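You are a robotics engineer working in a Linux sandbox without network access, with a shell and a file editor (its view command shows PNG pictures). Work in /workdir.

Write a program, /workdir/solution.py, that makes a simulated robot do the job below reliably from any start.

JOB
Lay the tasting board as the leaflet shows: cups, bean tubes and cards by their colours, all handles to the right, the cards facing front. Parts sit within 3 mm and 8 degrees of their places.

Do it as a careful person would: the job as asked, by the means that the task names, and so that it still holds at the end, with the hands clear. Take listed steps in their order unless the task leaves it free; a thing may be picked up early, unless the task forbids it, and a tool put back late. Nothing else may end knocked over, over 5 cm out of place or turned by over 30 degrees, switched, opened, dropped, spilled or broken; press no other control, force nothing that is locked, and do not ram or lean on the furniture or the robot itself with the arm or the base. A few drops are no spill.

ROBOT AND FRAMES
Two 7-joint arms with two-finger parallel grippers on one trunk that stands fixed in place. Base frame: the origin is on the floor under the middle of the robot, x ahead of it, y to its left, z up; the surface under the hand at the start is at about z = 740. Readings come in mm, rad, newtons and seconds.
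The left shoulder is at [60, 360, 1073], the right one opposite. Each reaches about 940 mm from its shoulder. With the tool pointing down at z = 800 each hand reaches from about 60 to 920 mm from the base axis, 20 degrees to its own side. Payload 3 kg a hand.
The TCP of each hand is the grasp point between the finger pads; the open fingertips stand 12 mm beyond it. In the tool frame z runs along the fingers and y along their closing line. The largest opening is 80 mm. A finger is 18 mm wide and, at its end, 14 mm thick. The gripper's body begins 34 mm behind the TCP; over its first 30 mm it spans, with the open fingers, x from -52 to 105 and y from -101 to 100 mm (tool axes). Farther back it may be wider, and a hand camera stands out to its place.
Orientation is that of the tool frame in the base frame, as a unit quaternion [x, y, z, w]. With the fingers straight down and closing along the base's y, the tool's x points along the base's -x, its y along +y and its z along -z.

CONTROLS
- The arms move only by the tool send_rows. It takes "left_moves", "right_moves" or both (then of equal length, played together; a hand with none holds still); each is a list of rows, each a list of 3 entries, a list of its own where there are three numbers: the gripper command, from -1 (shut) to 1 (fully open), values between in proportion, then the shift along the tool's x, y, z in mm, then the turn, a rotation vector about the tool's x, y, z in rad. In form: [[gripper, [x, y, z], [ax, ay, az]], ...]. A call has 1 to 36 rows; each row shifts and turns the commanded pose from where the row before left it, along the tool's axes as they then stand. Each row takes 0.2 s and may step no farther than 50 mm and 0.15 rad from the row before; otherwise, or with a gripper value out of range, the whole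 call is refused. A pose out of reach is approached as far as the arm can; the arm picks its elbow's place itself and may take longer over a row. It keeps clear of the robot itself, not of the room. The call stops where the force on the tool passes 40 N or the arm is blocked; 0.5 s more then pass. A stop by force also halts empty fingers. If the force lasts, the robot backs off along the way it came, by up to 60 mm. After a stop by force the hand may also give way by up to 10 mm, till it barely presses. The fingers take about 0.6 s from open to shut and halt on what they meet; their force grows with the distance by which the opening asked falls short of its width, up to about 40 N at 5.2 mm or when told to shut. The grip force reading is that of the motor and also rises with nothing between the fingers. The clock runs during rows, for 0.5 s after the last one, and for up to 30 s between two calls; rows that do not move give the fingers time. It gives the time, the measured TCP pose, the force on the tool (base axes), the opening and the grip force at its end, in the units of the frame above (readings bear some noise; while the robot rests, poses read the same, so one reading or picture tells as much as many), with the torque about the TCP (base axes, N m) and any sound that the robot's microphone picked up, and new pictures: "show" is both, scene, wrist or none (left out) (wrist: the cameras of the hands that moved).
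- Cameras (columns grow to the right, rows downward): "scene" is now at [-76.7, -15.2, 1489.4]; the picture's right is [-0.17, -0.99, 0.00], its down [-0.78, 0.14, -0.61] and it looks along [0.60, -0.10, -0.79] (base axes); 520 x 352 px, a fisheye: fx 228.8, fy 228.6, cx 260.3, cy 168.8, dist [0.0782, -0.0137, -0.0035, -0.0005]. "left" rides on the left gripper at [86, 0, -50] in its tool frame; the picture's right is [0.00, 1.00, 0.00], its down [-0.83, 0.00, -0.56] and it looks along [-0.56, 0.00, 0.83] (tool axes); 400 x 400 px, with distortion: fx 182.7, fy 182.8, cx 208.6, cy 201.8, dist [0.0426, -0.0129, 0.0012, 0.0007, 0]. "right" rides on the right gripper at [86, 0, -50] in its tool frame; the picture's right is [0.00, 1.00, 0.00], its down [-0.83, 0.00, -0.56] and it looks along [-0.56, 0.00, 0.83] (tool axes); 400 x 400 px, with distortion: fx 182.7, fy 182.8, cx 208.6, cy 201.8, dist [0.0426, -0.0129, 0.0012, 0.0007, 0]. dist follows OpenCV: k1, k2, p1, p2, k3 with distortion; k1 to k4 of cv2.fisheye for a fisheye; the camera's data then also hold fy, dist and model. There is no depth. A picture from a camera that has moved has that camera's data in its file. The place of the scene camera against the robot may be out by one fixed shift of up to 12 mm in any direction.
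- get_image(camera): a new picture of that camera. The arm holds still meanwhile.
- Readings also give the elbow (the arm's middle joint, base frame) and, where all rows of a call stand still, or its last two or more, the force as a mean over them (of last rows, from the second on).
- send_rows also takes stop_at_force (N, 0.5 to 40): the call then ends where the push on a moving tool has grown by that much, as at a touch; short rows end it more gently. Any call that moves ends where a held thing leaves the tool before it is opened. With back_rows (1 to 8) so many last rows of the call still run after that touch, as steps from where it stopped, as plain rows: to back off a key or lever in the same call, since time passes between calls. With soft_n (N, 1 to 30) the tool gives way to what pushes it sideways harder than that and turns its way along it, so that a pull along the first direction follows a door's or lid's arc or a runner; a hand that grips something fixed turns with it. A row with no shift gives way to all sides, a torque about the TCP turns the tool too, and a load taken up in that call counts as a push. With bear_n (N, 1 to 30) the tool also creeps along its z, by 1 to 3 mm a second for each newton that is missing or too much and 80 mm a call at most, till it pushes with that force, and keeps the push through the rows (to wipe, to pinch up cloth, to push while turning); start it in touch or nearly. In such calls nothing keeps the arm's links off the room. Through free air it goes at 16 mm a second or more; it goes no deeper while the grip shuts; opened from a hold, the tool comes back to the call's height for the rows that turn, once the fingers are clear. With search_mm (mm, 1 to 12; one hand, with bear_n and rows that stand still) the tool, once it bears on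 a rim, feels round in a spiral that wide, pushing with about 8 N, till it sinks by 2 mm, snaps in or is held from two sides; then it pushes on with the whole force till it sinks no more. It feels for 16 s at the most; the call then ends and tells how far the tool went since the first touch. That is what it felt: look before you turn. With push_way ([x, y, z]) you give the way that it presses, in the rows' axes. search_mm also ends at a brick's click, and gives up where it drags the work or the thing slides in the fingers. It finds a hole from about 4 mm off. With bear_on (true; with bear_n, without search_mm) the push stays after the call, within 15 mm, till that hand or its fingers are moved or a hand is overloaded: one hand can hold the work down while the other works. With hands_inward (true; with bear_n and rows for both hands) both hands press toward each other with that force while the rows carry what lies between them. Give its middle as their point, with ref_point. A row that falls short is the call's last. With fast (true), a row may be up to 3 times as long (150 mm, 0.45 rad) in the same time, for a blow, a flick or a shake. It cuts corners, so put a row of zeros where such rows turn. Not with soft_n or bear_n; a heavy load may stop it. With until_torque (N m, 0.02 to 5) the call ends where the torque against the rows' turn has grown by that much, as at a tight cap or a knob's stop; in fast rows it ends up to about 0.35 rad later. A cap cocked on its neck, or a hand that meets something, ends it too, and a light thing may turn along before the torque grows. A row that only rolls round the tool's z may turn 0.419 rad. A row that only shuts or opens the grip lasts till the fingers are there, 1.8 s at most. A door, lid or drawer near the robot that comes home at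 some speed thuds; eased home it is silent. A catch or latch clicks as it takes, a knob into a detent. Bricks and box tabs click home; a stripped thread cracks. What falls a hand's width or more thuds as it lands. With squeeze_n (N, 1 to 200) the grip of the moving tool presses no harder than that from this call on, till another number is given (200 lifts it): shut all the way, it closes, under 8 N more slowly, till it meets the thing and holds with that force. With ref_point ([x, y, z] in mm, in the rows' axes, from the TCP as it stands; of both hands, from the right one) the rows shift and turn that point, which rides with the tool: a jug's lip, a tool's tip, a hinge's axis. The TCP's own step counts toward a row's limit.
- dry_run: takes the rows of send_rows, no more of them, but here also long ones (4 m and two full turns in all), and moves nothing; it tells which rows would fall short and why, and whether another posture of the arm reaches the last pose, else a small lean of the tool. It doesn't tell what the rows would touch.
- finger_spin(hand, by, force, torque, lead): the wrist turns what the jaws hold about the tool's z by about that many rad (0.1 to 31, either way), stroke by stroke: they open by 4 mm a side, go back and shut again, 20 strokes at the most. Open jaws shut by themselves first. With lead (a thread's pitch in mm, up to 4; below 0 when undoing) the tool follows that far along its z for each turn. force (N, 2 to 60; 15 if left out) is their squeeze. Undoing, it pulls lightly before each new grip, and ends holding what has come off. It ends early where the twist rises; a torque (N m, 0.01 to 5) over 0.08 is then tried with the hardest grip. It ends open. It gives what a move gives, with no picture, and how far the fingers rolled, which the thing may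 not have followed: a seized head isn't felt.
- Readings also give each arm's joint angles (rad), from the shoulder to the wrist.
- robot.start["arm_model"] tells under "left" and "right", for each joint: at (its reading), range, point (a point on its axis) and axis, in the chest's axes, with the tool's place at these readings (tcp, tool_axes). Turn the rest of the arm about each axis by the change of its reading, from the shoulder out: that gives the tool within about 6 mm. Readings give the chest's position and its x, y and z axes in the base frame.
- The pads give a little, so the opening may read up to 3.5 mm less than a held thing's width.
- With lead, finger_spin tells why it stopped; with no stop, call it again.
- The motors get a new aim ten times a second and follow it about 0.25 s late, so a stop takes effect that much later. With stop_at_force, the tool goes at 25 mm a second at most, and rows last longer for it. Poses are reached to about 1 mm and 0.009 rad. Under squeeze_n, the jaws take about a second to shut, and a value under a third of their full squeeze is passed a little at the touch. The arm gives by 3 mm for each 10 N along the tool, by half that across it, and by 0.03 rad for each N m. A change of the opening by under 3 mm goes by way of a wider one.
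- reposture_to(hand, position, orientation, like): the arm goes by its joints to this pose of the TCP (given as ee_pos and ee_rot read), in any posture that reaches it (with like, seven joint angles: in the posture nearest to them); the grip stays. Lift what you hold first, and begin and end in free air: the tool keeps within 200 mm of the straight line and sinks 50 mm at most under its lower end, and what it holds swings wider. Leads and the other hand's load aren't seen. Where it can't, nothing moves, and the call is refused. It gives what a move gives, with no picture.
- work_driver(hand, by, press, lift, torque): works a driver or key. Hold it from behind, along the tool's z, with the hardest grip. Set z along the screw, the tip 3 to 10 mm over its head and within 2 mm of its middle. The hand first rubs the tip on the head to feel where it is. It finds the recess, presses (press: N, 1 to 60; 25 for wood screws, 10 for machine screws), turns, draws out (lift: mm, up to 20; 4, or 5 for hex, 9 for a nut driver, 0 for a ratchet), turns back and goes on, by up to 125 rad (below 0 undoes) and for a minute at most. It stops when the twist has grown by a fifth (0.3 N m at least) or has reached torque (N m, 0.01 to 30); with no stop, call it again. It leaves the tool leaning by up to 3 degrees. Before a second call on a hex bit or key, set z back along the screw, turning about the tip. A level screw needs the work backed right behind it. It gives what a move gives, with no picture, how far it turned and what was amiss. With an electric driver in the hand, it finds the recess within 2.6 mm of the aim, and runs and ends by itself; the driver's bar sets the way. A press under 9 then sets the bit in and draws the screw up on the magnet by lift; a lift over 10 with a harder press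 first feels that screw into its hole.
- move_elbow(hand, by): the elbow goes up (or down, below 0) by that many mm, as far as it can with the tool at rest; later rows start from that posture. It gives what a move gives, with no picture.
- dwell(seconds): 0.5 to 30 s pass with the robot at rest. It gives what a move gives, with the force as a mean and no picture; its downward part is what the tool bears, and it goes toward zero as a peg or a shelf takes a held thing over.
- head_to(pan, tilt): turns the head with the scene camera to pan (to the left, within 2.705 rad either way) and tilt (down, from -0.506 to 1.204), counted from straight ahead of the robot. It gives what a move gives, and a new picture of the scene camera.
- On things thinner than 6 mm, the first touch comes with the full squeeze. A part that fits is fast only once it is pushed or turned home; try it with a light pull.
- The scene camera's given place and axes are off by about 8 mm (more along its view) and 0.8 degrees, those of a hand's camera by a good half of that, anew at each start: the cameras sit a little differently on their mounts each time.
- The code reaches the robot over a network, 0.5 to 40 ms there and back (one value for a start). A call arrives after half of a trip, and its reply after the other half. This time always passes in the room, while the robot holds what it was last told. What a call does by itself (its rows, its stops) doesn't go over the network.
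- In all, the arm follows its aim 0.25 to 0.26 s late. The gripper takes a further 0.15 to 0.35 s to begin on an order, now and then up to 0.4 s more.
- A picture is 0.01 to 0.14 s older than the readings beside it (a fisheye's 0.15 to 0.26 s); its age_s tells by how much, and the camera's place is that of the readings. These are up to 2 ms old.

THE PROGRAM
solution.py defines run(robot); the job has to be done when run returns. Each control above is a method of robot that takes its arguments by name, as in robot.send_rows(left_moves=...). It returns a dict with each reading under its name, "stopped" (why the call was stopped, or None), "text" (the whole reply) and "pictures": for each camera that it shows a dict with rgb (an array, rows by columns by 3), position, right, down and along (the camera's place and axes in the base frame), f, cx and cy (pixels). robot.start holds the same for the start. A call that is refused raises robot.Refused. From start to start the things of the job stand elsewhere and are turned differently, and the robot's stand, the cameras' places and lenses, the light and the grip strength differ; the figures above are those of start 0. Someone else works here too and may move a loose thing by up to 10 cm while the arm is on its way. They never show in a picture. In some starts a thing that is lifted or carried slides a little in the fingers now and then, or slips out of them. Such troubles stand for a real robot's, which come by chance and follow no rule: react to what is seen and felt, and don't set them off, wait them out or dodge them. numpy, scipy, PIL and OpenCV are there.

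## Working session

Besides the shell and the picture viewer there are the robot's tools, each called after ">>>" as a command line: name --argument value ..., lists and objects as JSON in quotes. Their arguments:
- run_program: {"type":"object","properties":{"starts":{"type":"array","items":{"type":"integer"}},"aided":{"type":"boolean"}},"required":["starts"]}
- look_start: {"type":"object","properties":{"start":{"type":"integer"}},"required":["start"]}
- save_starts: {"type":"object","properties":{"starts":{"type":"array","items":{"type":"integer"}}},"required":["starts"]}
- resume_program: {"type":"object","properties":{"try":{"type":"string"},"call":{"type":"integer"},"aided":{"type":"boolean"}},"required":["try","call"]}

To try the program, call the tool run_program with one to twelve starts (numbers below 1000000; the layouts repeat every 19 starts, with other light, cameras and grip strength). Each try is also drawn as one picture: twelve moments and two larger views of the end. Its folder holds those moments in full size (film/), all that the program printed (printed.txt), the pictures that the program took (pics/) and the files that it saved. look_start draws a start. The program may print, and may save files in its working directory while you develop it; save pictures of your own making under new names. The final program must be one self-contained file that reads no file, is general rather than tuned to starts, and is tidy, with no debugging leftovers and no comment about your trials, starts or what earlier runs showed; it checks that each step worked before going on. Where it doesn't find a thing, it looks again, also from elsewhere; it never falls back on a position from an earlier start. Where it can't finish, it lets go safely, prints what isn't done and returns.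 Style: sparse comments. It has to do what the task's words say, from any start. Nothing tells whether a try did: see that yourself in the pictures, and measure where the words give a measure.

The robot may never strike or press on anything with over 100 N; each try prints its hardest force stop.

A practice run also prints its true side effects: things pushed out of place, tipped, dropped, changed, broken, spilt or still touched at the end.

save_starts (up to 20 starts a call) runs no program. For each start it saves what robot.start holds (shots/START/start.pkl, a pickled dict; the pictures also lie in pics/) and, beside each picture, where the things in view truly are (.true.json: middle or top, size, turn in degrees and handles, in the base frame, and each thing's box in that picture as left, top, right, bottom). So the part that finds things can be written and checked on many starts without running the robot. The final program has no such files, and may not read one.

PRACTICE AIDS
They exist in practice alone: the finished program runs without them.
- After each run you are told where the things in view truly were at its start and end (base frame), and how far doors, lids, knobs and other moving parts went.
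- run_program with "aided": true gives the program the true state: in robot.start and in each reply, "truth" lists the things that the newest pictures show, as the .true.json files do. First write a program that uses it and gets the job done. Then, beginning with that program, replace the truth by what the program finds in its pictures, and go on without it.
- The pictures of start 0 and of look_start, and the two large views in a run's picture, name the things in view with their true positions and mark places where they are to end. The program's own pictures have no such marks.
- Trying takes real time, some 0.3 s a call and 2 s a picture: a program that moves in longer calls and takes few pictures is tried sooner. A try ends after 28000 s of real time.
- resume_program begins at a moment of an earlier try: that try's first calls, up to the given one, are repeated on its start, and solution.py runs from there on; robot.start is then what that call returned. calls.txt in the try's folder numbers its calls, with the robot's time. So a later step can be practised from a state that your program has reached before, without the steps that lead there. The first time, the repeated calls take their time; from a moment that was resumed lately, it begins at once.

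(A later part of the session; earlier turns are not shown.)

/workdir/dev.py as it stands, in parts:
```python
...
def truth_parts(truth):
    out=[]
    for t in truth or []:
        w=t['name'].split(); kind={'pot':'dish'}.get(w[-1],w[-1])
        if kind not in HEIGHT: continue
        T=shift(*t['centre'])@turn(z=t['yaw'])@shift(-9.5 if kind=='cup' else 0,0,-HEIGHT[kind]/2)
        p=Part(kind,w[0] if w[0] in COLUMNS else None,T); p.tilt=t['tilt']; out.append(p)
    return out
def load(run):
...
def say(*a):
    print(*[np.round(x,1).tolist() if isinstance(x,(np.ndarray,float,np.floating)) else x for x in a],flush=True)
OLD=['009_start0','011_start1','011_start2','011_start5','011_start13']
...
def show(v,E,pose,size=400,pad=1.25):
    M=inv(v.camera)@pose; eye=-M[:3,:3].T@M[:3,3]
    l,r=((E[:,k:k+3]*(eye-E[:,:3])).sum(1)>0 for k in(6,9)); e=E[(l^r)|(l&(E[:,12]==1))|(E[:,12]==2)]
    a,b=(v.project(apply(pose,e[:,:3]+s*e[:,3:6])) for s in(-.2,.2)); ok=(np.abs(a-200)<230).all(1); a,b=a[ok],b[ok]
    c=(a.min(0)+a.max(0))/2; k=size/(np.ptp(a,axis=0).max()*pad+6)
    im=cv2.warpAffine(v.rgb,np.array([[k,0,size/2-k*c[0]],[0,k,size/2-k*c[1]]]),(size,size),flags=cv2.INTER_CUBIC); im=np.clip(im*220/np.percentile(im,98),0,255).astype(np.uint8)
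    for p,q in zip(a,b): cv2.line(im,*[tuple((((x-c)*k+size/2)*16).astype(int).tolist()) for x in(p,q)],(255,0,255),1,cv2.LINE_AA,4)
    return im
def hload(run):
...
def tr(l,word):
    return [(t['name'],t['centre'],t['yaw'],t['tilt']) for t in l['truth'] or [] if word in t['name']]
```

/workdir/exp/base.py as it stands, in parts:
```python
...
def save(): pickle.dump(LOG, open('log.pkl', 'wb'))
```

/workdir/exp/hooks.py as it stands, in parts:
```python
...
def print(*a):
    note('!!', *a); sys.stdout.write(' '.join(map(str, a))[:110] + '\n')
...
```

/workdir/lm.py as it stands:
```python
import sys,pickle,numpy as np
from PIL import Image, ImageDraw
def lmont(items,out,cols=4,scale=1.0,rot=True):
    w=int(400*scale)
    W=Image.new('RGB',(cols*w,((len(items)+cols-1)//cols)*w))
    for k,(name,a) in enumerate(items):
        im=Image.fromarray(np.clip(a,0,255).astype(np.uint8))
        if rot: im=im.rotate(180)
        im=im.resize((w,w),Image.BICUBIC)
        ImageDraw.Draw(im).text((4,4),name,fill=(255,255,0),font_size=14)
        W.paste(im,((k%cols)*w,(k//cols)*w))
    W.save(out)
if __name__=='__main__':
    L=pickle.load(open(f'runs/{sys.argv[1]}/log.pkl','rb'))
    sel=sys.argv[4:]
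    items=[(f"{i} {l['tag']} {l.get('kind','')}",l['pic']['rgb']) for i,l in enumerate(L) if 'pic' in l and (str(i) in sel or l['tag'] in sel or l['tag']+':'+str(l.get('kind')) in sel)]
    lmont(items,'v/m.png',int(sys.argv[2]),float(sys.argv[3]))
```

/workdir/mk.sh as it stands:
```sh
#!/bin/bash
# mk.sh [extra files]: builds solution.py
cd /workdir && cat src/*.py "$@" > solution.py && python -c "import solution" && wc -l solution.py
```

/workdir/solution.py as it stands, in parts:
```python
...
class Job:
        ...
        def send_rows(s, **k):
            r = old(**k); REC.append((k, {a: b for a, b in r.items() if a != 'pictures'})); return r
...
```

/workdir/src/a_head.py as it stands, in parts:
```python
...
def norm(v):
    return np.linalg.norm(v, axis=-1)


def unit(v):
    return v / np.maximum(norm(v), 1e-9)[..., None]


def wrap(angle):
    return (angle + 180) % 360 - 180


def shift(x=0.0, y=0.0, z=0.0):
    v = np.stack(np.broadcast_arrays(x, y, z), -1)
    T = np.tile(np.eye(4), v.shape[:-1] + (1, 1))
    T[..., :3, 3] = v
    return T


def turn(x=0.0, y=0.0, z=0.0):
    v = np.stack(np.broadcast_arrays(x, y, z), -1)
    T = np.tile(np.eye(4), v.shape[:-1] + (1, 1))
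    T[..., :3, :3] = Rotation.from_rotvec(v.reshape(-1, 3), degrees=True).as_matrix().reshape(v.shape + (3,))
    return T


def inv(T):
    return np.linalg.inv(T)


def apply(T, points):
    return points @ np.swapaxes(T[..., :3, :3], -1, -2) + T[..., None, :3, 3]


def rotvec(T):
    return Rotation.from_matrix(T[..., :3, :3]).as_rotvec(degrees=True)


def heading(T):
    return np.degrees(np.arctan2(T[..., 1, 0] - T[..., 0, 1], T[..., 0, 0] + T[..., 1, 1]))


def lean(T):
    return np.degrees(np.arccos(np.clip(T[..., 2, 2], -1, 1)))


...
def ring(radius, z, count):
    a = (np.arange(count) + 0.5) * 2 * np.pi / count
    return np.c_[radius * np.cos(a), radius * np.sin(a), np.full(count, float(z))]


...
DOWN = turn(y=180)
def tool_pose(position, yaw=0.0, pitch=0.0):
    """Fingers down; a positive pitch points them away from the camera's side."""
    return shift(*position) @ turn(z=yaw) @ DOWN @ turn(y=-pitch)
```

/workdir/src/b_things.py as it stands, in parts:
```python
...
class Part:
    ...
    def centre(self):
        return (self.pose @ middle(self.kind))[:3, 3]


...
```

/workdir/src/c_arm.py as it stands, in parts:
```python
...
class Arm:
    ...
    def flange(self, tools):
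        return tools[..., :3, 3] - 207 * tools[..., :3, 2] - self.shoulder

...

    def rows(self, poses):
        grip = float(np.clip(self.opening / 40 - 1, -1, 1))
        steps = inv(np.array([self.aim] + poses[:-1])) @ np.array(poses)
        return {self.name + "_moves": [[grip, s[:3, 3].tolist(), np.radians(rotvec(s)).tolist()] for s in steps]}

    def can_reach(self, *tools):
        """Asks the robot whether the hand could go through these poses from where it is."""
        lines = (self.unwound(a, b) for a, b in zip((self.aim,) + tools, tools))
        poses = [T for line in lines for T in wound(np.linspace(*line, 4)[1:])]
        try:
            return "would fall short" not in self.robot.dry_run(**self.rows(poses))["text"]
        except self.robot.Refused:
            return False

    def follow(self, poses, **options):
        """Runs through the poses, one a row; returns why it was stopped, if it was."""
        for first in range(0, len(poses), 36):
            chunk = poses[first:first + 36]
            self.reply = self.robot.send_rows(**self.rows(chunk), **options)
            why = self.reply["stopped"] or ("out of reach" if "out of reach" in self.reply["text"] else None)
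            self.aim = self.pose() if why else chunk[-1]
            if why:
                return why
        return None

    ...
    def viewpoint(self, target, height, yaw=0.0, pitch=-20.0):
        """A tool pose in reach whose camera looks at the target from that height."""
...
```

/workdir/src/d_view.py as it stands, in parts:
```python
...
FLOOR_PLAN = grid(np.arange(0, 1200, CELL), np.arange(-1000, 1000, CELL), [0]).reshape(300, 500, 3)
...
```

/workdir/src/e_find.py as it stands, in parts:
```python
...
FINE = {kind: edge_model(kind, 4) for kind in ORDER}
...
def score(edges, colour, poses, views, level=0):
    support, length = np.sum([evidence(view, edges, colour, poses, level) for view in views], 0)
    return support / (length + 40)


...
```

```bash
cd /workdir && grep -n -B4 -A1 "arm stopped" runs/014_start3/trace.txt | cut -c1-330 | grep -v "measure .* \(card\|cup\|tube\|glass\)" | head -50
```

```text
820-   load 617 m [102, 90, 81, 89, 95] d [0.0, 0.0, 0.0] 0.0 w 4.9
821-   board fit 1 56 [-0.4, -0.4]
822-   down 5.8 [-0.4, -0.3, -0.2] 
823-   sight 618 spoon m 139 d [3.0, 1.2]
824:!! the right arm stopped: stopped in row 19 (right hand): the arm was blocked; the commanded pose is now the measured one
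825:!! the right arm stopped: stopped in row 2 (right hand): the arm was blocked; the commanded pose is now the measured one
826:!! the right arm stopped: stopped in row 4 (right hand): the arm was blocked; the commanded pose is now the measured one
827:!! the right arm stopped: stopped in row 2 (right hand): the arm was blocked (forearm on something outside); the commanded pose is now the measured one
--
1164-  search red cup [(42, 577, 274, 783, 78)] 3 s
1166-== plan spoon left contact [26.0, 0.0, 2.2] tilt 0.0 0.0 cost 33.9 HALT shun 108 took 7.2 real 4060
1167-   sight 926 spoon m 143 d [0.7, 0.0]
1168:!! the left arm stopped: stopped in row 6 (left hand): the force on the tool passed its limit at 50 N (the readings are from after the stop); the commanded pose is now the measured one
--
1227-  measure 975 spoon 133 [511.0, 253.7, 761.9] d [0.5, 0.3]
1228-  search red cup [] 2 s
1229-== plan spoon right contact [32.0, 0.0, 2.2] tilt 0.0 6.0 cost 16.2 seat shun 112 took 2.8 real 4223
1230:!! the right arm stopped: stopped in row 24 (right hand): the arm was blocked; the commanded pose is now the measured one
1231-  measure 980 spoon 96 [470.2, -316.1, 756.4] d [0.3, 0.5]
--
1235-   sight 981 spoon m 77 d [0.5, 0.2]
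1236-   down 1.7 [-1.1, 0.3, 0.1] 
1237-   sight 982 spoon m 104 d [0.7, 0.3]
1238-   down 21.9 [0.0, 1.2, 0.6] stopped in row 27 (right hand)
1239:!! the right arm stopped: stopped in row 3 (right hand): the arm was blocked (forearm on something outside); the commanded pose is now the measured one
1240:!! the right arm stopped: stopped in row 2 (right hand): the arm was blocked; the commanded pose is now the measured one
1241:!! the right arm stopped: stopped in row 2 (right hand): the arm was blocked; the commanded pose is now the measured one
1242-  measure 987 spoon 95 [469.9, -315.3, 755.9] d [2.2, 1.6]
1243-  search red cup [] 0 s
1244-== plan spoon right contact [32.0, 0.0, 2.2] tilt 0.2 6.0 cost 33.5 seat shun 122 took 1.2 real 4277
1245:!! the right arm stopped: stopped in row 5 (right hand): the arm was blocked; the commanded pose is now the measured one
1246-  measure 992 spoon 81 [470.0, -315.5, 756.5] d [0.6, 0.5]
1247-  search red cup [] 0 s
1248-== plan spoon right contact [32.0, 0.0, 2.2] tilt 0.2 6.0 cost 33.5 seat shun 122 took 0.5 real 4294
1249:!! the right arm stopped: stopped in row 4 (right hand): the arm was blocked; the commanded pose is now the measured one
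1250-  measure 997 spoon 82 [470.7, -315.4, 756.3] d [0.8, 0.3]
1251-  search red cup [] 0 s
1252-== plan spoon right contact [32.0, 0.0, 2.2] tilt 0.2 6.0 cost 33.5 seat shun 122 took 0.6 real 4312
1253:!! the right arm stopped: stopped in row 4 (right hand): the arm was blocked; the commanded pose is now the measured one
1254-  measure 1002 spoon 84 [470.1, -315.5, 756.7] d [0.7, 0.6]
1255-  search red cup [] 0 s
1256-== plan spoon right contact [32.0, 0.0, 2.2] tilt 0.2 6.0 cost 33.5 seat shun 122 took 0.6 real 4329
1257:!! the right arm stopped: stopped in row 4 (right hand): the arm was blocked; the commanded pose is now the measured one
1258-  measure 1007 spoon 88 [470.3, -315.5, 756.4] d [0.4, 0.3]
1259-  search red cup [] 0 s
1260-== plan spoon right contact [32.0, 0.0, 2.2] tilt 0.2 6.0 cost 33.5 seat shun 122 took 0.5 real 4345
1261-   sight 1008 spoon m 69 d [0.9, 0.0]
1262:!! the right arm stopped: stopped in row 5 (right hand): the arm was blocked; the commanded pose is now the measured one
1263-  measure 1013 spoon 83 [470.1, -315.5, 756.7] d [0.8, 0.1]
1264-  search red cup [] 0 s
```

View /workdir/runs/014_start3/film.png

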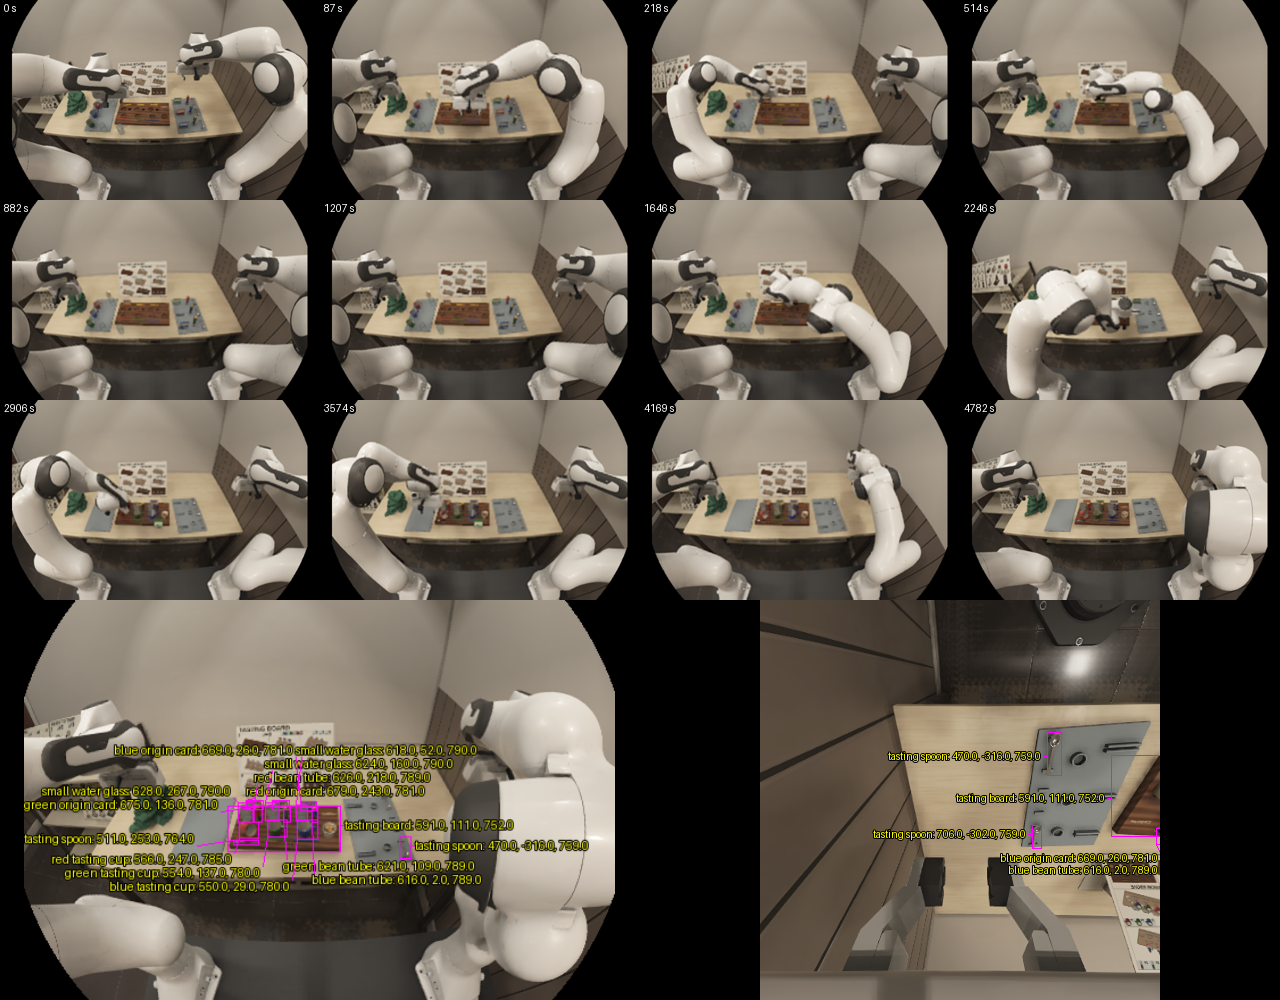

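```bash
cd /workdir && python - <<'E'
import re
s=open('src/c_arm.py').read()
old=s[s.index("    def rows(self, poses):"):s.index("    def can_reach")]
new='''    def rows(self, poses):
        """Rows through the poses, rounded as the robot rounds them, and the aim that they end at."""
        grip = float(np.clip(self.opening / 40 - 1, -1, 1))
        aim, rows = self.aim, []
        for pose in poses:
            step = inv(aim) @ pose
            move, spin = step[:3, 3].round(1), np.radians(rotvec(step)).round(3)
            rows.append([grip, move.tolist(), spin.tolist()])
            aim = aim @ shift(*move) @ turn(*np.degrees(spin))
        return {self.name + "_moves": rows}, aim

'''
s=s.replace(old,new)
s=s.replace("self.robot.dry_run(**self.rows(poses))","self.robot.dry_run(**self.rows(poses)[0])")
s=s.replace('''            chunk = poses[first:first + 36]
            self.reply = self.robot.send_rows(**self.rows(chunk), **options)
''','''            rows, aim = self.rows(poses[first:first + 36])
            self.reply = self.robot.send_rows(**rows, **options)
''').replace("self.aim = self.pose() if why else chunk[-1]","self.aim = self.pose() if why else aim")
open('src/c_arm.py','w').write(s)
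E
cat > exp/drift.py <<'E'

def run(robot):
    arm = Arm(robot, 'right'); F = open('out.txt', 'w')
    rnd = np.random.default_rng(1)
    def swivel():
        axis = unit(arm.flange(arm.pose())); e = np.array(arm.reply['right_elbow']) - arm.shoulder
        side = unit(np.cross([0, 0, 1], axis)); return np.degrees(np.arctan2(e @ side, e @ np.cross(axis, side)))
    def rep(tag):
        F.write(f"{tag} {arm.reply['clock']} sw {swivel():.0f} e {np.round(arm.reply['right_elbow'])} q {np.round(arm.reply['right_joint angles'], 1)} err {(arm.pose() - arm.aim)[:3, 3].round(1)} {rotvec(arm.pose() @ inv(arm.aim)).round(1)} tool {arm.aim[:3,3].round()} {heading(arm.aim@DOWN):.0f}\n")
    for cycle in range(14):
        try:
            for T in (tool_pose((rnd.uniform(450, 700), -400, 930), rnd.uniform(-60, 120), rnd.choice([0, 0, 15, -30])), tool_pose((rnd.uniform(500, 620), rnd.uniform(-150, 150), 930), rnd.uniform(-60, 150))):
                arm.move(T); rep('at')
            for t in np.r_[ring(85, 0, 4), [[0, 0, 0]]] + (560, 100, 740):
                arm.move(arm.viewpoint(t, 280, 0, -24))
            rep('view')
        except Trouble as why:
            F.write(str(why) + '\n')
        if cycle in (6, 9, 13):
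            arm.reply = robot.move_elbow(hand='right', by=150); rep('ELBOW'); F.write(str(arm.reply['stopped']) + arm.reply['text'][:200].replace('\n', '|') + '\n')
    F.close()
E
./mk.sh exp/drift.py
```

```text
1512 solution.py
```

>>> run_program --starts '[3]' --aided true

```text
start 3: the program ran to its end; ended at 142 s after 59 calls; force stops 0; side effects: none; picture: runs/016_start3/film.png
truly, at the start (base frame, mm): tasting board middle [591.0, 111.0, 752.0], turned -93.0 degrees; red origin card middle [575.0, -171.0, 779.0], turned -87.0 degrees; red bean tube middle [690.0, -243.0, 791.0], turned -87.0 degrees; small water glass middle [429.0, 253.0, 776.0], turned 164.0 degrees; red tasting cup middle [662.0, 493.0, 774.0], turned -69.0 degrees; tasting spoon middle [471.0, -315.0, 759.0], turned 3.0 degrees; green origin card middle [695.0, -164.0, 779.0], turned -87.0 degrees; green bean tube middle [480.0, -256.0, 791.0], turned -87.0 degrees; small water glass middle [695.0, 375.0, 784.0], turned 64.0 degrees; green tasting cup middle [472.0, 489.0, 774.0], turned -104.0 degrees; tasting spoon middle [589.0, -308.0, 759.0], turned 3.0 degrees; blue origin card middle [456.0, -178.0, 779.0], turned -87.0 degrees; blue bean tube middle [585.0, -250.0, 791.0], turned -87.0 degrees; small water glass middle [438.0, 382.0, 784.0], turned 109.0 degrees; blue tasting cup middle [572.0, 492.0, 774.0], turned -54.0 degrees; tasting spoon middle [706.0, -301.0, 759.0], turned 3.0 degrees
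truly, at the end (base frame, mm): tasting board middle [591.0, 111.0, 752.0], turned -93.0 degrees; red origin card middle [575.0, -171.0, 779.0], turned -87.0 degrees; red bean tube middle [690.0, -243.0, 791.0], turned -87.0 degrees; small water glass middle [429.0, 253.0, 776.0], turned 164.0 degrees; red tasting cup middle [662.0, 493.0, 774.0], turned -69.0 degrees; tasting spoon middle [471.0, -315.0, 759.0], turned 3.0 degrees; green origin card middle [695.0, -164.0, 779.0], turned -87.0 degrees; green bean tube middle [480.0, -256.0, 791.0], turned -87.0 degrees; small water glass middle [695.0, 375.0, 784.0], turned 64.0 degrees; green tasting cup middle [472.0, 489.0, 774.0], turned -104.0 degrees; blue origin card middle [456.0, -178.0, 779.0], turned -87.0 degrees; blue bean tube middle [585.0, -250.0, 791.0], turned -87.0 degrees; small water glass middle [438.0, 382.0, 784.0], turned 109.0 degrees; blue tasting cup middle [572.0, 492.0, 774.0], turned -54.0 degrees; sugar cube pot middle [813.0, 447.0, 761.0], turned -52.0 degrees; tasting leaflet middle [886.0, 121.0, 873.0], turned -90.0 degrees
```

```bash
cd /workdir && cat runs/016_start3/out.txt | sed 's/  */ /g'
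```

```text
at 3.9 sw -0 e [ 181. -371. 1376.] q [-0.1 0.1 0. 2.3 0. 0.7 -2. ] err [-1.4 -1.2 -0.4] [ 0.1 -0.1 0.1] tool [ 578. -400. 930.] 111
at 7.2 sw -2 e [ 240. -269. 1332.] q [ 0.4 0.4 0.1 1.9 -0. 0.8 0. ] err [-0.4 0.6 0.2] [-0.1 0.1 0.1] tool [614. -56. 930.] 29
view 17.6 sw -49 e [ 350. -272. 1187.] q [ 0.1 1.1 1. 1.2 -0.5 1.6 1. ] err [-0.9 -1.7 -0.1] [-0.1 0. -0.1] tool [568. 100. 939.] 0
the right arm stopped: stopped in row 15 (right hand): the arm was blocked (forearm on something outside); the commanded pose is now the measured one
at 22.7 sw -32 e [ 172. -520. 1334.] q [-1.4 0.5 1.3 2.3 -0.7 0.9 0.4] err [-0.7 0.2 0.1] [-0.2 -0.2 0.2] tool [ 585. -400. 930.] -1
at 25.6 sw -30 e [ 277. -362. 1314.] q [-0.3 0.6 1.1 2. -0.6 0.9 1.6] err [ 0.2 0.7 -0.7] [-0.2 0.1 -0.3] tool [536. -14. 930.] -32
view 34.8 sw -50 e [ 353. -271. 1186.] q [ 0.1 1.1 1. 1.2 -0.5 1.6 1. ] err [ 0.2 -1.3 -1.6] [ 0.1 -0.3 -0.3] tool [568. 100. 939.] 0
the right arm stopped: stopped in row 15 (right hand): the arm was blocked (forearm on something outside); the commanded pose is now the measured one
the right arm stopped: stopped in row 14 (right hand): the arm was blocked (forearm on something outside); the commanded pose is now the measured one
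at 46.8 sw -31 e [ 107. -522. 1349.] q [-1.8 0.6 1.8 2.6 -1.4 1. -1. ] err [0.1 0.4 0.4] [-0.3 -0. 0.1] tool [ 490. -400. 930.] 115
at 49.9 sw -38 e [ 271. -445. 1310.] q [-0.7 0.7 1.3 2.1 -0.8 1. -0.2] err [ 0.8 1.5 -1.3] [-0.2 0.1 -0.2] tool [ 562. -115. 930.] 71
view 60.3 sw -47 e [ 350. -261. 1186.] q [ 0.1 1.1 1. 1.2 -0.5 1.6 1. ] err [ 2.4 0.5 -1. ] [-0. 0.2 -0.1] tool [568. 100. 939.] 0
at 63.8 sw -39 e [ 290. -491. 1267.] q [-0.8 0.8 1.1 1.7 -0.9 1.6 -0.3] err [-1.2 -1.8 0.5] [ 0. -0. 0.] tool [ 644. -400. 930.] 50
at 66.9 sw -43 e [ 304. -391. 1286.] q [-0.5 0.8 1.3 2. -0.9 1. 0.6] err [ 1. 0.8 -1.1] [-0.3 0.2 -0.1] tool [505. 9. 930.] 36
view 76.3 sw -48 e [ 352. -264. 1188.] q [ 0.1 1.1 1. 1.2 -0.5 1.6 1. ] err [ 1.2 -0.7 -1.8] [-0.2 0.1 0.1] tool [568. 100. 939.] 0
ELBOW 77.9 sw -14 e [ 305. -213. 1230.] q [0.5 0.8 0.3 1.2 0. 1.5 0.7] err [ 1.3 -1. -1.6] [-0.1 0.2 0.1] tool [568. 100. 939.] 0
Noneclock: 77.9|left_ee_pos: [452.6, 244.1, 1020.3]|left_ee_rot: [0.0, 1.0, 0.0, 0.0]|left_force: [0.0, 0.9, 0.1]|left_moment: [-0.02, -0.01, 0.02]|left_width: 80.1|left_finger_force: 0.1|left_joint angle
at 81.4 sw -1 e [ 144. -355. 1390.] q [-0.1 -0. 0.1 2.5 -0.5 1.1 -0.6] err [0. 0.3 1.1] [-0.1 0.2 -0. ] tool [ 466. -400. 930.] 55
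at 84.9 sw -7 e [ 259. -249. 1307.] q [ 0.4 0.5 0.2 1.7 -0.1 0.9 0.8] err [ 0.6 0.5 -0.1] [-0.3 0.4 0.1] tool [602. 28. 930.] -5
view 94.4 sw -43 e [ 347. -259. 1196.] q [ 0.1 1. 1. 1.2 -0.5 1.6 0.9] err [ 1.7 -0.3 -0.6] [-0.2 0.1 -0.1] tool [568. 100. 939.] 0
the right arm stopped: stopped in row 14 (right hand): the arm was blocked (forearm on something outside); the commanded pose is now the measured one
the right arm stopped: stopped in row 4 (right hand): the arm was blocked (forearm on something outside); the commanded pose is now the measured one
ELBOW 102.1 sw -11 e [ 211. -419. 1354.] q [-0.7 0.3 0.7 2.2 -0.1 0.5 -0.6] err [ 0. 0.6 -0.4] [ 0. 0. -0.] tool [ 647. -356. 933.] 38
Noneclock: 102.1|left_ee_pos: [453.0, 243.5, 1020.6]|left_ee_rot: [0.0, 1.0, 0.0, 0.0]|left_force: [0.0, -0.4, -0.2]|left_moment: [-0.02, -0.02, 0.01]|left_width: 80.1|left_finger_force: 0.0|left_joint an
at 104.8 sw 8 e [ 110. -324. 1394.] q [-1. -0.2 0.8 2.6 0.6 0.8 -2.2] err [-1.1 -1.6 0.2] [-0.1 -0.3 0.1] tool [ 470. -400. 930.] 94
at 108.8 sw -22 e [ 285. -317. 1305.] q [-0. 0.6 0.7 1.8 -0.5 0.9 0.9] err [ 0.2 -0.6 -0.6] [-0.2 -0.2 0.2] tool [605. -8. 930.] -2
view 117.9 sw -56 e [ 360. -276. 1174.] q [ 0. 1.1 1.1 1.2 -0.6 1.6 1. ] err [-0.8 -0.1 -0.6] [-0. 0. -0.] tool [568. 100. 939.] 0
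the right arm stopped: stopped in row 13 (right hand): the arm was blocked (forearm on something outside); the commanded pose is now the measured one
the right arm stopped: stopped in row 4 (right hand): the arm was blocked (forearm on something outside); the commanded pose is now the measured one
at 125.8 sw -45 e [ 326. -488. 1212.] q [-0.7 1. 1. 1.3 -0.8 1.8 0.1] err [ 2.4 -0.1 1.2] [-0.2 0.3 0.1] tool [ 674. -400. 930.] 16
at 129.3 sw -56 e [ 291. -511. 1244.] q [-0.9 1. 1.4 2.1 -1.1 1.2 -0.3] err [ 0.1 -0.1 0.4] [-0.1 0.1 -0.2] tool [ 571. -143. 930.] 81
view 139.9 sw -52 e [ 353. -269. 1179.] q [ 0. 1.1 1.1 1.2 -0.6 1.6 1. ] err [ 0.4 0.1 -0.4] [-0.2 0.1 -0.1] tool [568. 100. 939.] 0
ELBOW 141.6 sw -11 e [ 301. -209. 1235.] q [0.5 0.8 0.3 1.2 0.1 1.5 0.7] err [ 0.6 -0.4 -0.4] [-0. 0.1 -0.1] tool [568. 100. 939.] 0
Noneclock: 141.6|left_ee_pos: [453.0, 242.5, 1020.8]|left_ee_rot: [0.0, 1.0, 0.0, 0.0]|left_force: [0.4, -1.1, -0.9]|left_moment: [0.02, 0.02, -0.02]|left_width: 80.1|left_finger_force: 0.1|left_joint ang
```

```bash
cd /workdir && ls shots | tr '\n' ' '; ls shots/3 shots/3/pics; cat > /tmp/a.py <<'E'
import sys,pickle,json; sys.path.insert(0,'/workdir')
import numpy as np, cv2
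from PIL import Image, ImageDraw
W=Image.new('RGB',(4*420,5*284))
for k in range(19):
    s=pickle.load(open(f'shots/{k}/start.pkl','rb')); p=s['pictures']['scene']
    im=Image.fromarray(p['rgb']).resize((420,284)); ImageDraw.Draw(im).text((4,4),str(k),fill=(255,255,0),font_size=16); W.paste(im,((k%4)*420,(k//4)*284))
W.save('v/m.png')
E
python /tmp/a.py
```

```text
0 1 10 11 12 13 14 15 16 17 18 2 3 4 5 6 7 8 9 shots/3:
pics
start.pkl

shots/3/pics:
000_left.json
000_left.png
000_left.true.json
000_right.json
000_right.png
000_right.true.json
000_scene.json
000_scene.png
000_scene.true.json
```

View /workdir/v/m.png

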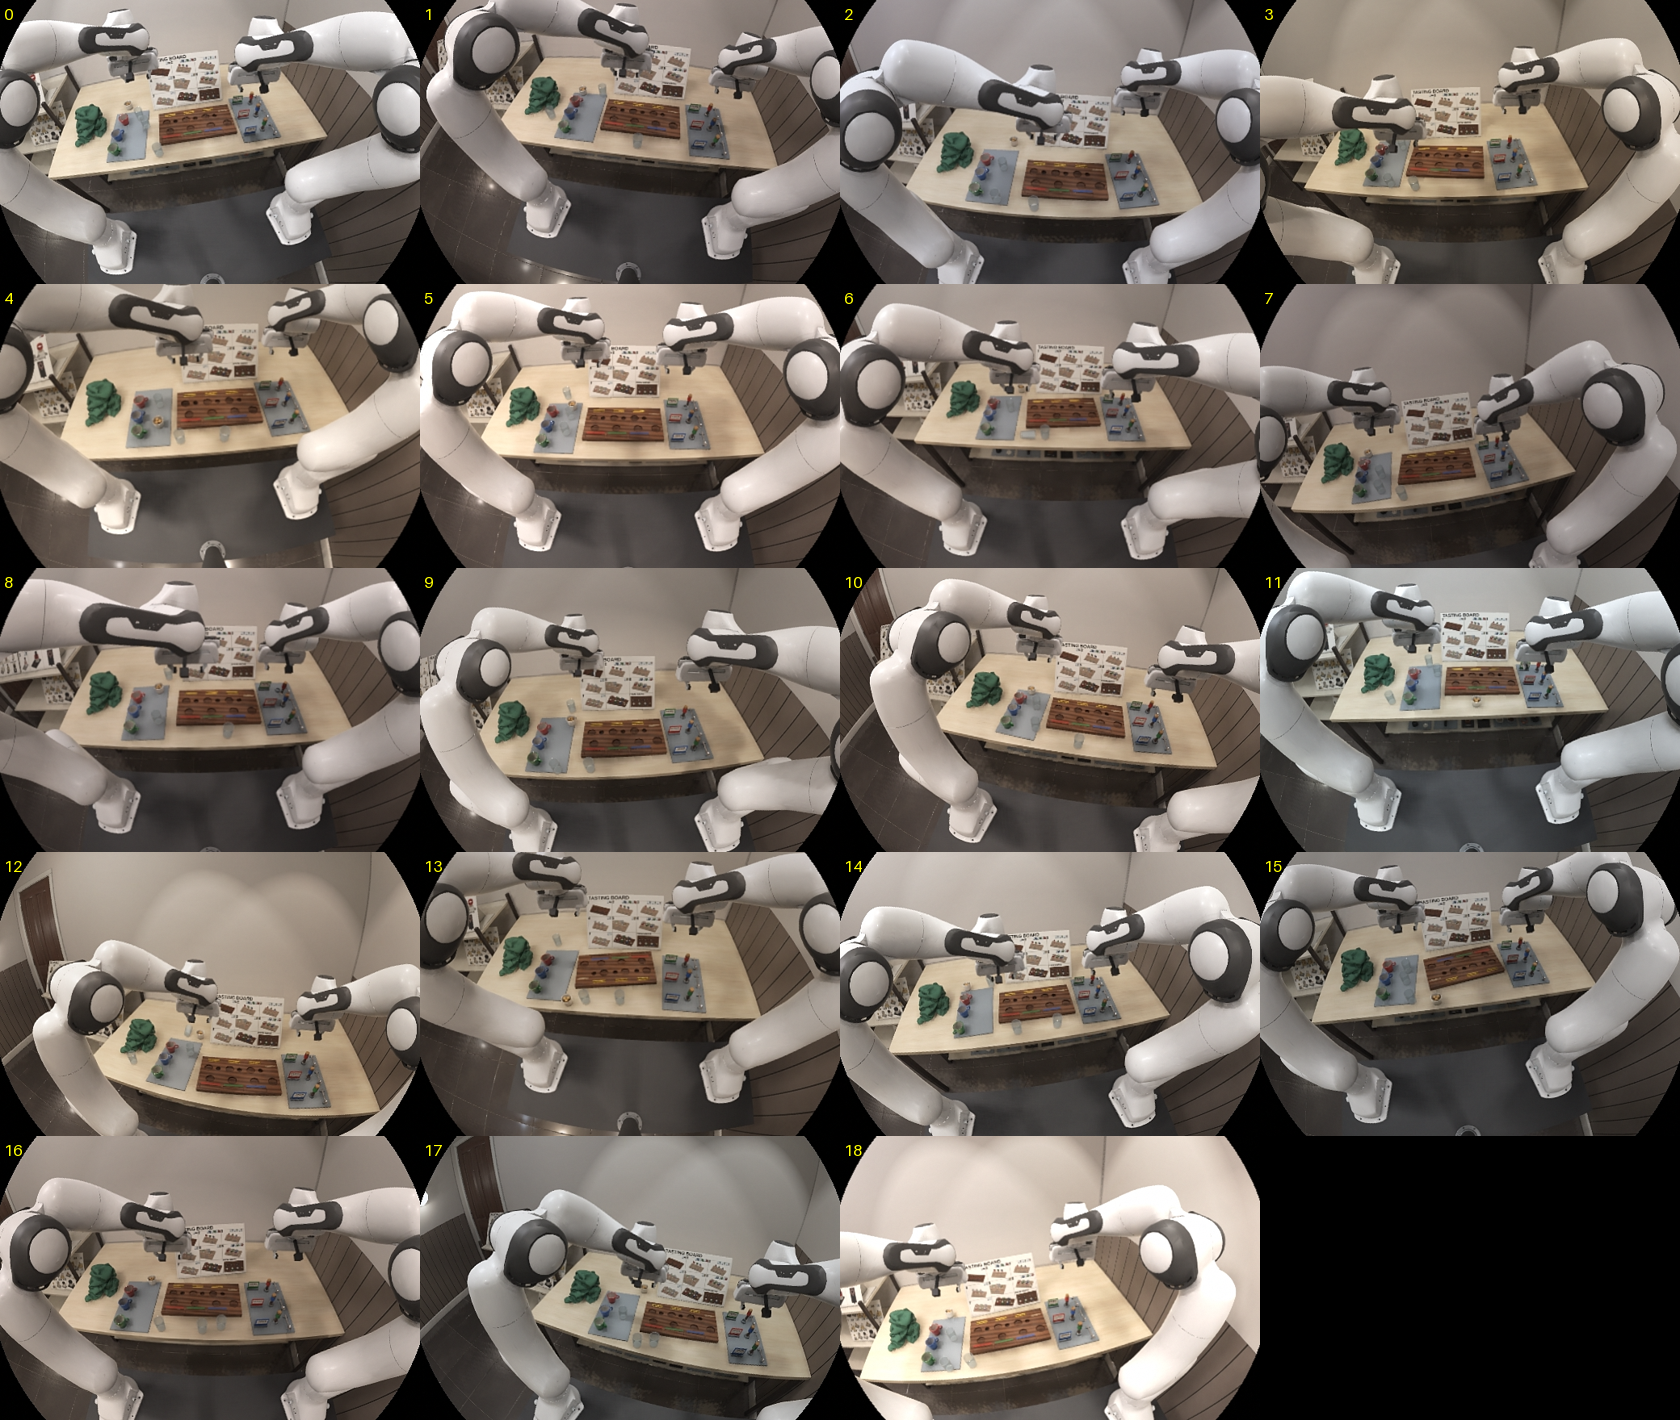

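```bash
cd /workdir && export OMP_NUM_THREADS=1 && cat t_f.py | head -40 && cat > /tmp/a.py <<'E'
import sys,json; sys.path.insert(0,'/workdir')
from dev import *
for k in range(19):
    J=json.load(open(f'shots/{k}/pics/000_scene.true.json'))
    J=J if isinstance(J,list) else J.get('things',J)
    b=[t for t in J if 'board' in t['name']]; s=[t['centre'][1] for t in J if 'spoon' in t['name']]
    print(k,b[0]['centre'][:2],b[0]['yaw'],int(min(s)-b[0]['centre'][1]) if s else None,end=' | ')
print()
for run in ('014_start0','014_start3'):
    L,arms,sc=hload(run); P=FLOOR_PLAN[sc.inside>0]; say(run,P.min(0),P.max(0),sc.board[:2,3])
for run in OLD:
    L=pickle.load(open(f'runs/{run}/log.pkl','rb')); last=None
    for i,l in enumerate(L):
        if l['tag'] in('at','lifted','over') and l.get('truth'):
            ts=[t for t in truth_parts(l['truth']) if t.kind==l['kind']]
            if not ts: continue
            t=min(ts,key=lambda t:norm(t.centre()-l['tool'][:3,3])); c=apply(inv(l['tool']),t.centre()[None])[0]; cur=(c,wrap(heading(t.pose)-heading(l['tool']@DOWN)),t.tilt,int(180-lean(l['tool'])))
            if l['tag']!='at' and last and (norm(c-last[0])>2 or abs(cur[2]-last[2])>2 or abs(wrap(cur[1]-last[1]))>3): say(run,i,l['tag'],l['kind'],*last,'->',*cur)
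            last=cur
E
python /tmp/a.py
```

```text
from dev import *
def scene_of(L,board,views):
    sc=Scene(); sc.board=board; c=board[:3,3]
    sc.map_table(views,find_leaflet(views,shift(c[0]+165,c[1],c[2]-17)@turn(z=-90))[0]); return sc
if __name__=='__main__':
  for run in sys.argv[1:]:
    L,arms,board,views,parts=load(run); t0=time.time(); sc=scene_of(L,board,views); txt=[]
    for key in dict.fromkeys((p.kind,p.colour) for p in sc.parts):
        group=[p for p in sc.parts if (p.kind,p.colour)==key]; kind=key[0]; true=[q for q in parts if (q.kind,q.colour)==key]; t=time.time()
        out=sc.search(group[0],views,sc.open,len(group)); w=[]
        for T,s in out:
            p=Part(*key,T); tr=min(true,key=lambda q:norm(q.centre()-p.centre()),default=None)
            d=norm(tr.centre()-p.centre()) if tr else 99; dy=0 if kind in SPINS_FREELY else wrap(heading(T)-heading(tr.pose))
            good=d<5 and abs(dy)<10 and abs(lean(T)-tr.tilt)<3
            w.append(f"{s*100:.0f}"+(''+(f"({d:.0f},{dy:.0f})" if d>2.9 or abs(dy)>3 else '') if good else f'n({d:.0f},{dy:.0f},{lean(T):.0f})' if d<30 else 'x'))
        for p,(T,s) in zip(group,out): p.pose=T
        txt.append((kind+' ')*(key[1] in(None,'red'))+','.join(w)+(f'[{time.time()-t:.0f}s]' if time.time()-t>8 else ''))
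    print(run[4:],' '.join(txt),f'{time.time()-t0:.0f}s',flush=True)
0 [592.0, -52.0] -89.0 -402 | 1 [556.0, 25.0] -91.0 -424 | 2 [469.0, -44.0] -91.0 -424 | 3 [591.0, 111.0] -93.0 -426 | 4 [458.0, -84.0] -90.0 -404 | 5 [529.0, 24.0] -91.0 -412 | 6 [660.0, -38.0] -86.0 -418 | 7 [653.0, 21.0] -93.0 -428 | 8 [494.0, -56.0] -90.0 -398 | 9 [481.0, -7.0] -90.0 -397 | 10 [610.0, -40.0] -90.0 -423 | 11 [664.0, -95.0] -91.0 -407 | 12 [513.0, 4.0] -84.0 -420 | 13 [530.0, 118.0] 98.0 -425 | 14 [610.0, -40.0] -90.0 -415 | 15 [623.0, -90.0] 99.0 -411 | 16 [560.0, 60.0] -90.0 -422 | 17 [616.0, -28.0] -86.0 -440 | 18 [559.0, 51.0] -87.0 -408 | 
014_start0 [380.0, -780.0, 0.0] [1196.0, 804.0, 0.0] [592.0, -51.5]
014_start3 [380.0, -628.0, 0.0] [1196.0, 968.0, 0.0] [591.3, 111.7]
009_start0 91 lifted spoon [-36.8, -0.2, 10.2] -179.8 0 4 -> [-36.7, -0.8, 10.3] 179.2 4 4
011_start1 28 lifted card [-2.3, 2.3, 21.1] -179.6 0 0 -> [-0.7, 0.2, 21.4] -179.6 0 0
011_start1 39 over tube [0.3, 0.1, 21.5] -89.9 0 0 -> [59.7, -183.2, 154.1] 157.2 101 0
011_start1 73 lifted cup [-5.9, -0.4, 24.2] -130.1 0 14 -> [-3.6, -0.5, 22.6] -129.1 1 14
011_start1 88 lifted spoon [-36.8, -0.9, 12.2] 179.9 0 4 -> [-24.3, -0.2, 14.1] 179.9 6 4
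011_start1 89 over spoon [-24.3, -0.2, 14.1] 179.9 6 4 -> [-24.5, 0.3, 17.1] 179.1 11 4
011_start1 93 lifted spoon [-36.3, -0.7, 12.5] 180.0 0 4 -> [-35.3, 0.4, 11.3] 180.0 5 4
011_start2 73 lifted cup [9.3, 74.3, 21.6] -46.5 15 0 -> [8.7, 75.0, 46.9] -46.5 15 0
011_start2 74 over cup [8.7, 75.0, 46.9] -46.5 15 0 -> [168.7, 218.1, 62.1] -13.2 0 0
011_start2 88 lifted spoon [9.3, -0.6, 11.2] -0.1 0 9 -> [9.4, -0.4, 10.6] -0.1 12 9
011_start5 73 lifted cup [25.6, 9.4, 25.5] -4.9 0 0 -> [36.3, -0.1, 26.2] -0.0 0 0
011_start5 84 over cup [-8.5, -0.9, 14.7] 49.9 0 29 -> [-120.1, 42.4, 57.4] 76.5 0 29
011_start5 88 lifted spoon [-36.8, -1.5, 10.9] 179.7 0 4 -> [-37.2, -0.6, 9.7] 179.7 3 4
011_start5 89 over spoon [-37.2, -0.6, 9.7] 179.7 3 4 -> [-33.6, -0.0, 11.2] 179.9 4 4
011_start5 93 lifted spoon [-38.2, -0.3, 11.5] 180.0 0 10 -> [-38.2, -0.5, 10.7] 180.0 13 10
011_start13 34 over card [-12.2, 0.4, 22.1] 89.7 0 29 -> [-15.3, -0.2, 28.2] 90.4 0 29
011_start13 79 over cup [-13.2, -0.2, 21.1] 129.8 0 39 -> [-10.5, 0.2, 19.4] 128.7 3 39
011_start13 88 lifted spoon [-38.0, 0.3, 10.5] 179.6 0 5 -> [-38.2, 0.4, 9.7] -179.4 3 5
```

```bash
cd /workdir && export OMP_NUM_THREADS=1 && cat > /tmp/a.py <<'E'
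import sys; sys.path.insert(0,'/workdir')
from dev import *
it=[]
for run,P in (('014_start0',shift(813.3,344.2,740)),('014_start3',shift(813,447.6,740))):
  L,arms,sc=hload(run); k=0
  for i,l in enumerate(L):
    if 'pic' in l and l['tag'] in('take','look_round') and norm(l['tool'][:2,3]-P[:2,3])<130 and i<(280 if run[-1]=='0' else 459):
        if l['tag']=='look_round':
            k+=1
            if k not in(1,3): continue
        say(run,i,l['tag'],l['tool'][:3,3],tr(l,'pot'),int(100*score(FINE['dish'],None,P[None],[l['view']])[0]))
        if len(it)<(7 if run[-1]=='0' else 12): it.append((f'{i}',show(l['view'],FINE['dish'][::2],P,pad=1.5)))
lmont(it,'v/m.png',4,1.0)
E
python /tmp/a.py
```

```text
014_start0 34 look_round [747.4, 303.4, 866.1] [] 17
014_start0 37 look_round [739.5, 237.2, 875.4] [] 0
014_start0 226 take [813.2, 342.9, 858.8] [] 20
014_start0 232 take [816.9, 342.5, 862.5] [] 11
014_start0 238 take [817.3, 343.0, 865.9] [] 12
014_start0 244 take [817.8, 342.3, 868.5] [] 14
014_start0 250 take [817.5, 342.0, 868.7] [] 13
014_start0 256 take [816.9, 341.7, 868.3] [] 12
014_start0 262 take [816.3, 341.4, 862.7] [] 10
014_start0 268 take [816.0, 340.4, 867.6] [] 13
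014_start0 274 take [816.1, 340.7, 867.9] [] 12
014_start3 369 look_round [740.5, 429.0, 905.1] [('sugar cube pot', [813.0, 447.0, 761.0], -52.0, 0)] 13
014_start3 374 look_round [742.6, 411.6, 861.6] [('sugar cube pot', [813.0, 447.0, 761.0], -52.0, 0)] 15
014_start3 457 take [813.1, 448.5, 864.9] [('sugar cube pot', [813.0, 447.0, 761.0], -52.0, 0)] 14
014_start3 458 take [811.5, 447.8, 766.7] [('sugar cube pot', [813.0, 447.0, 761.0], -52.0, 0)] 21
```

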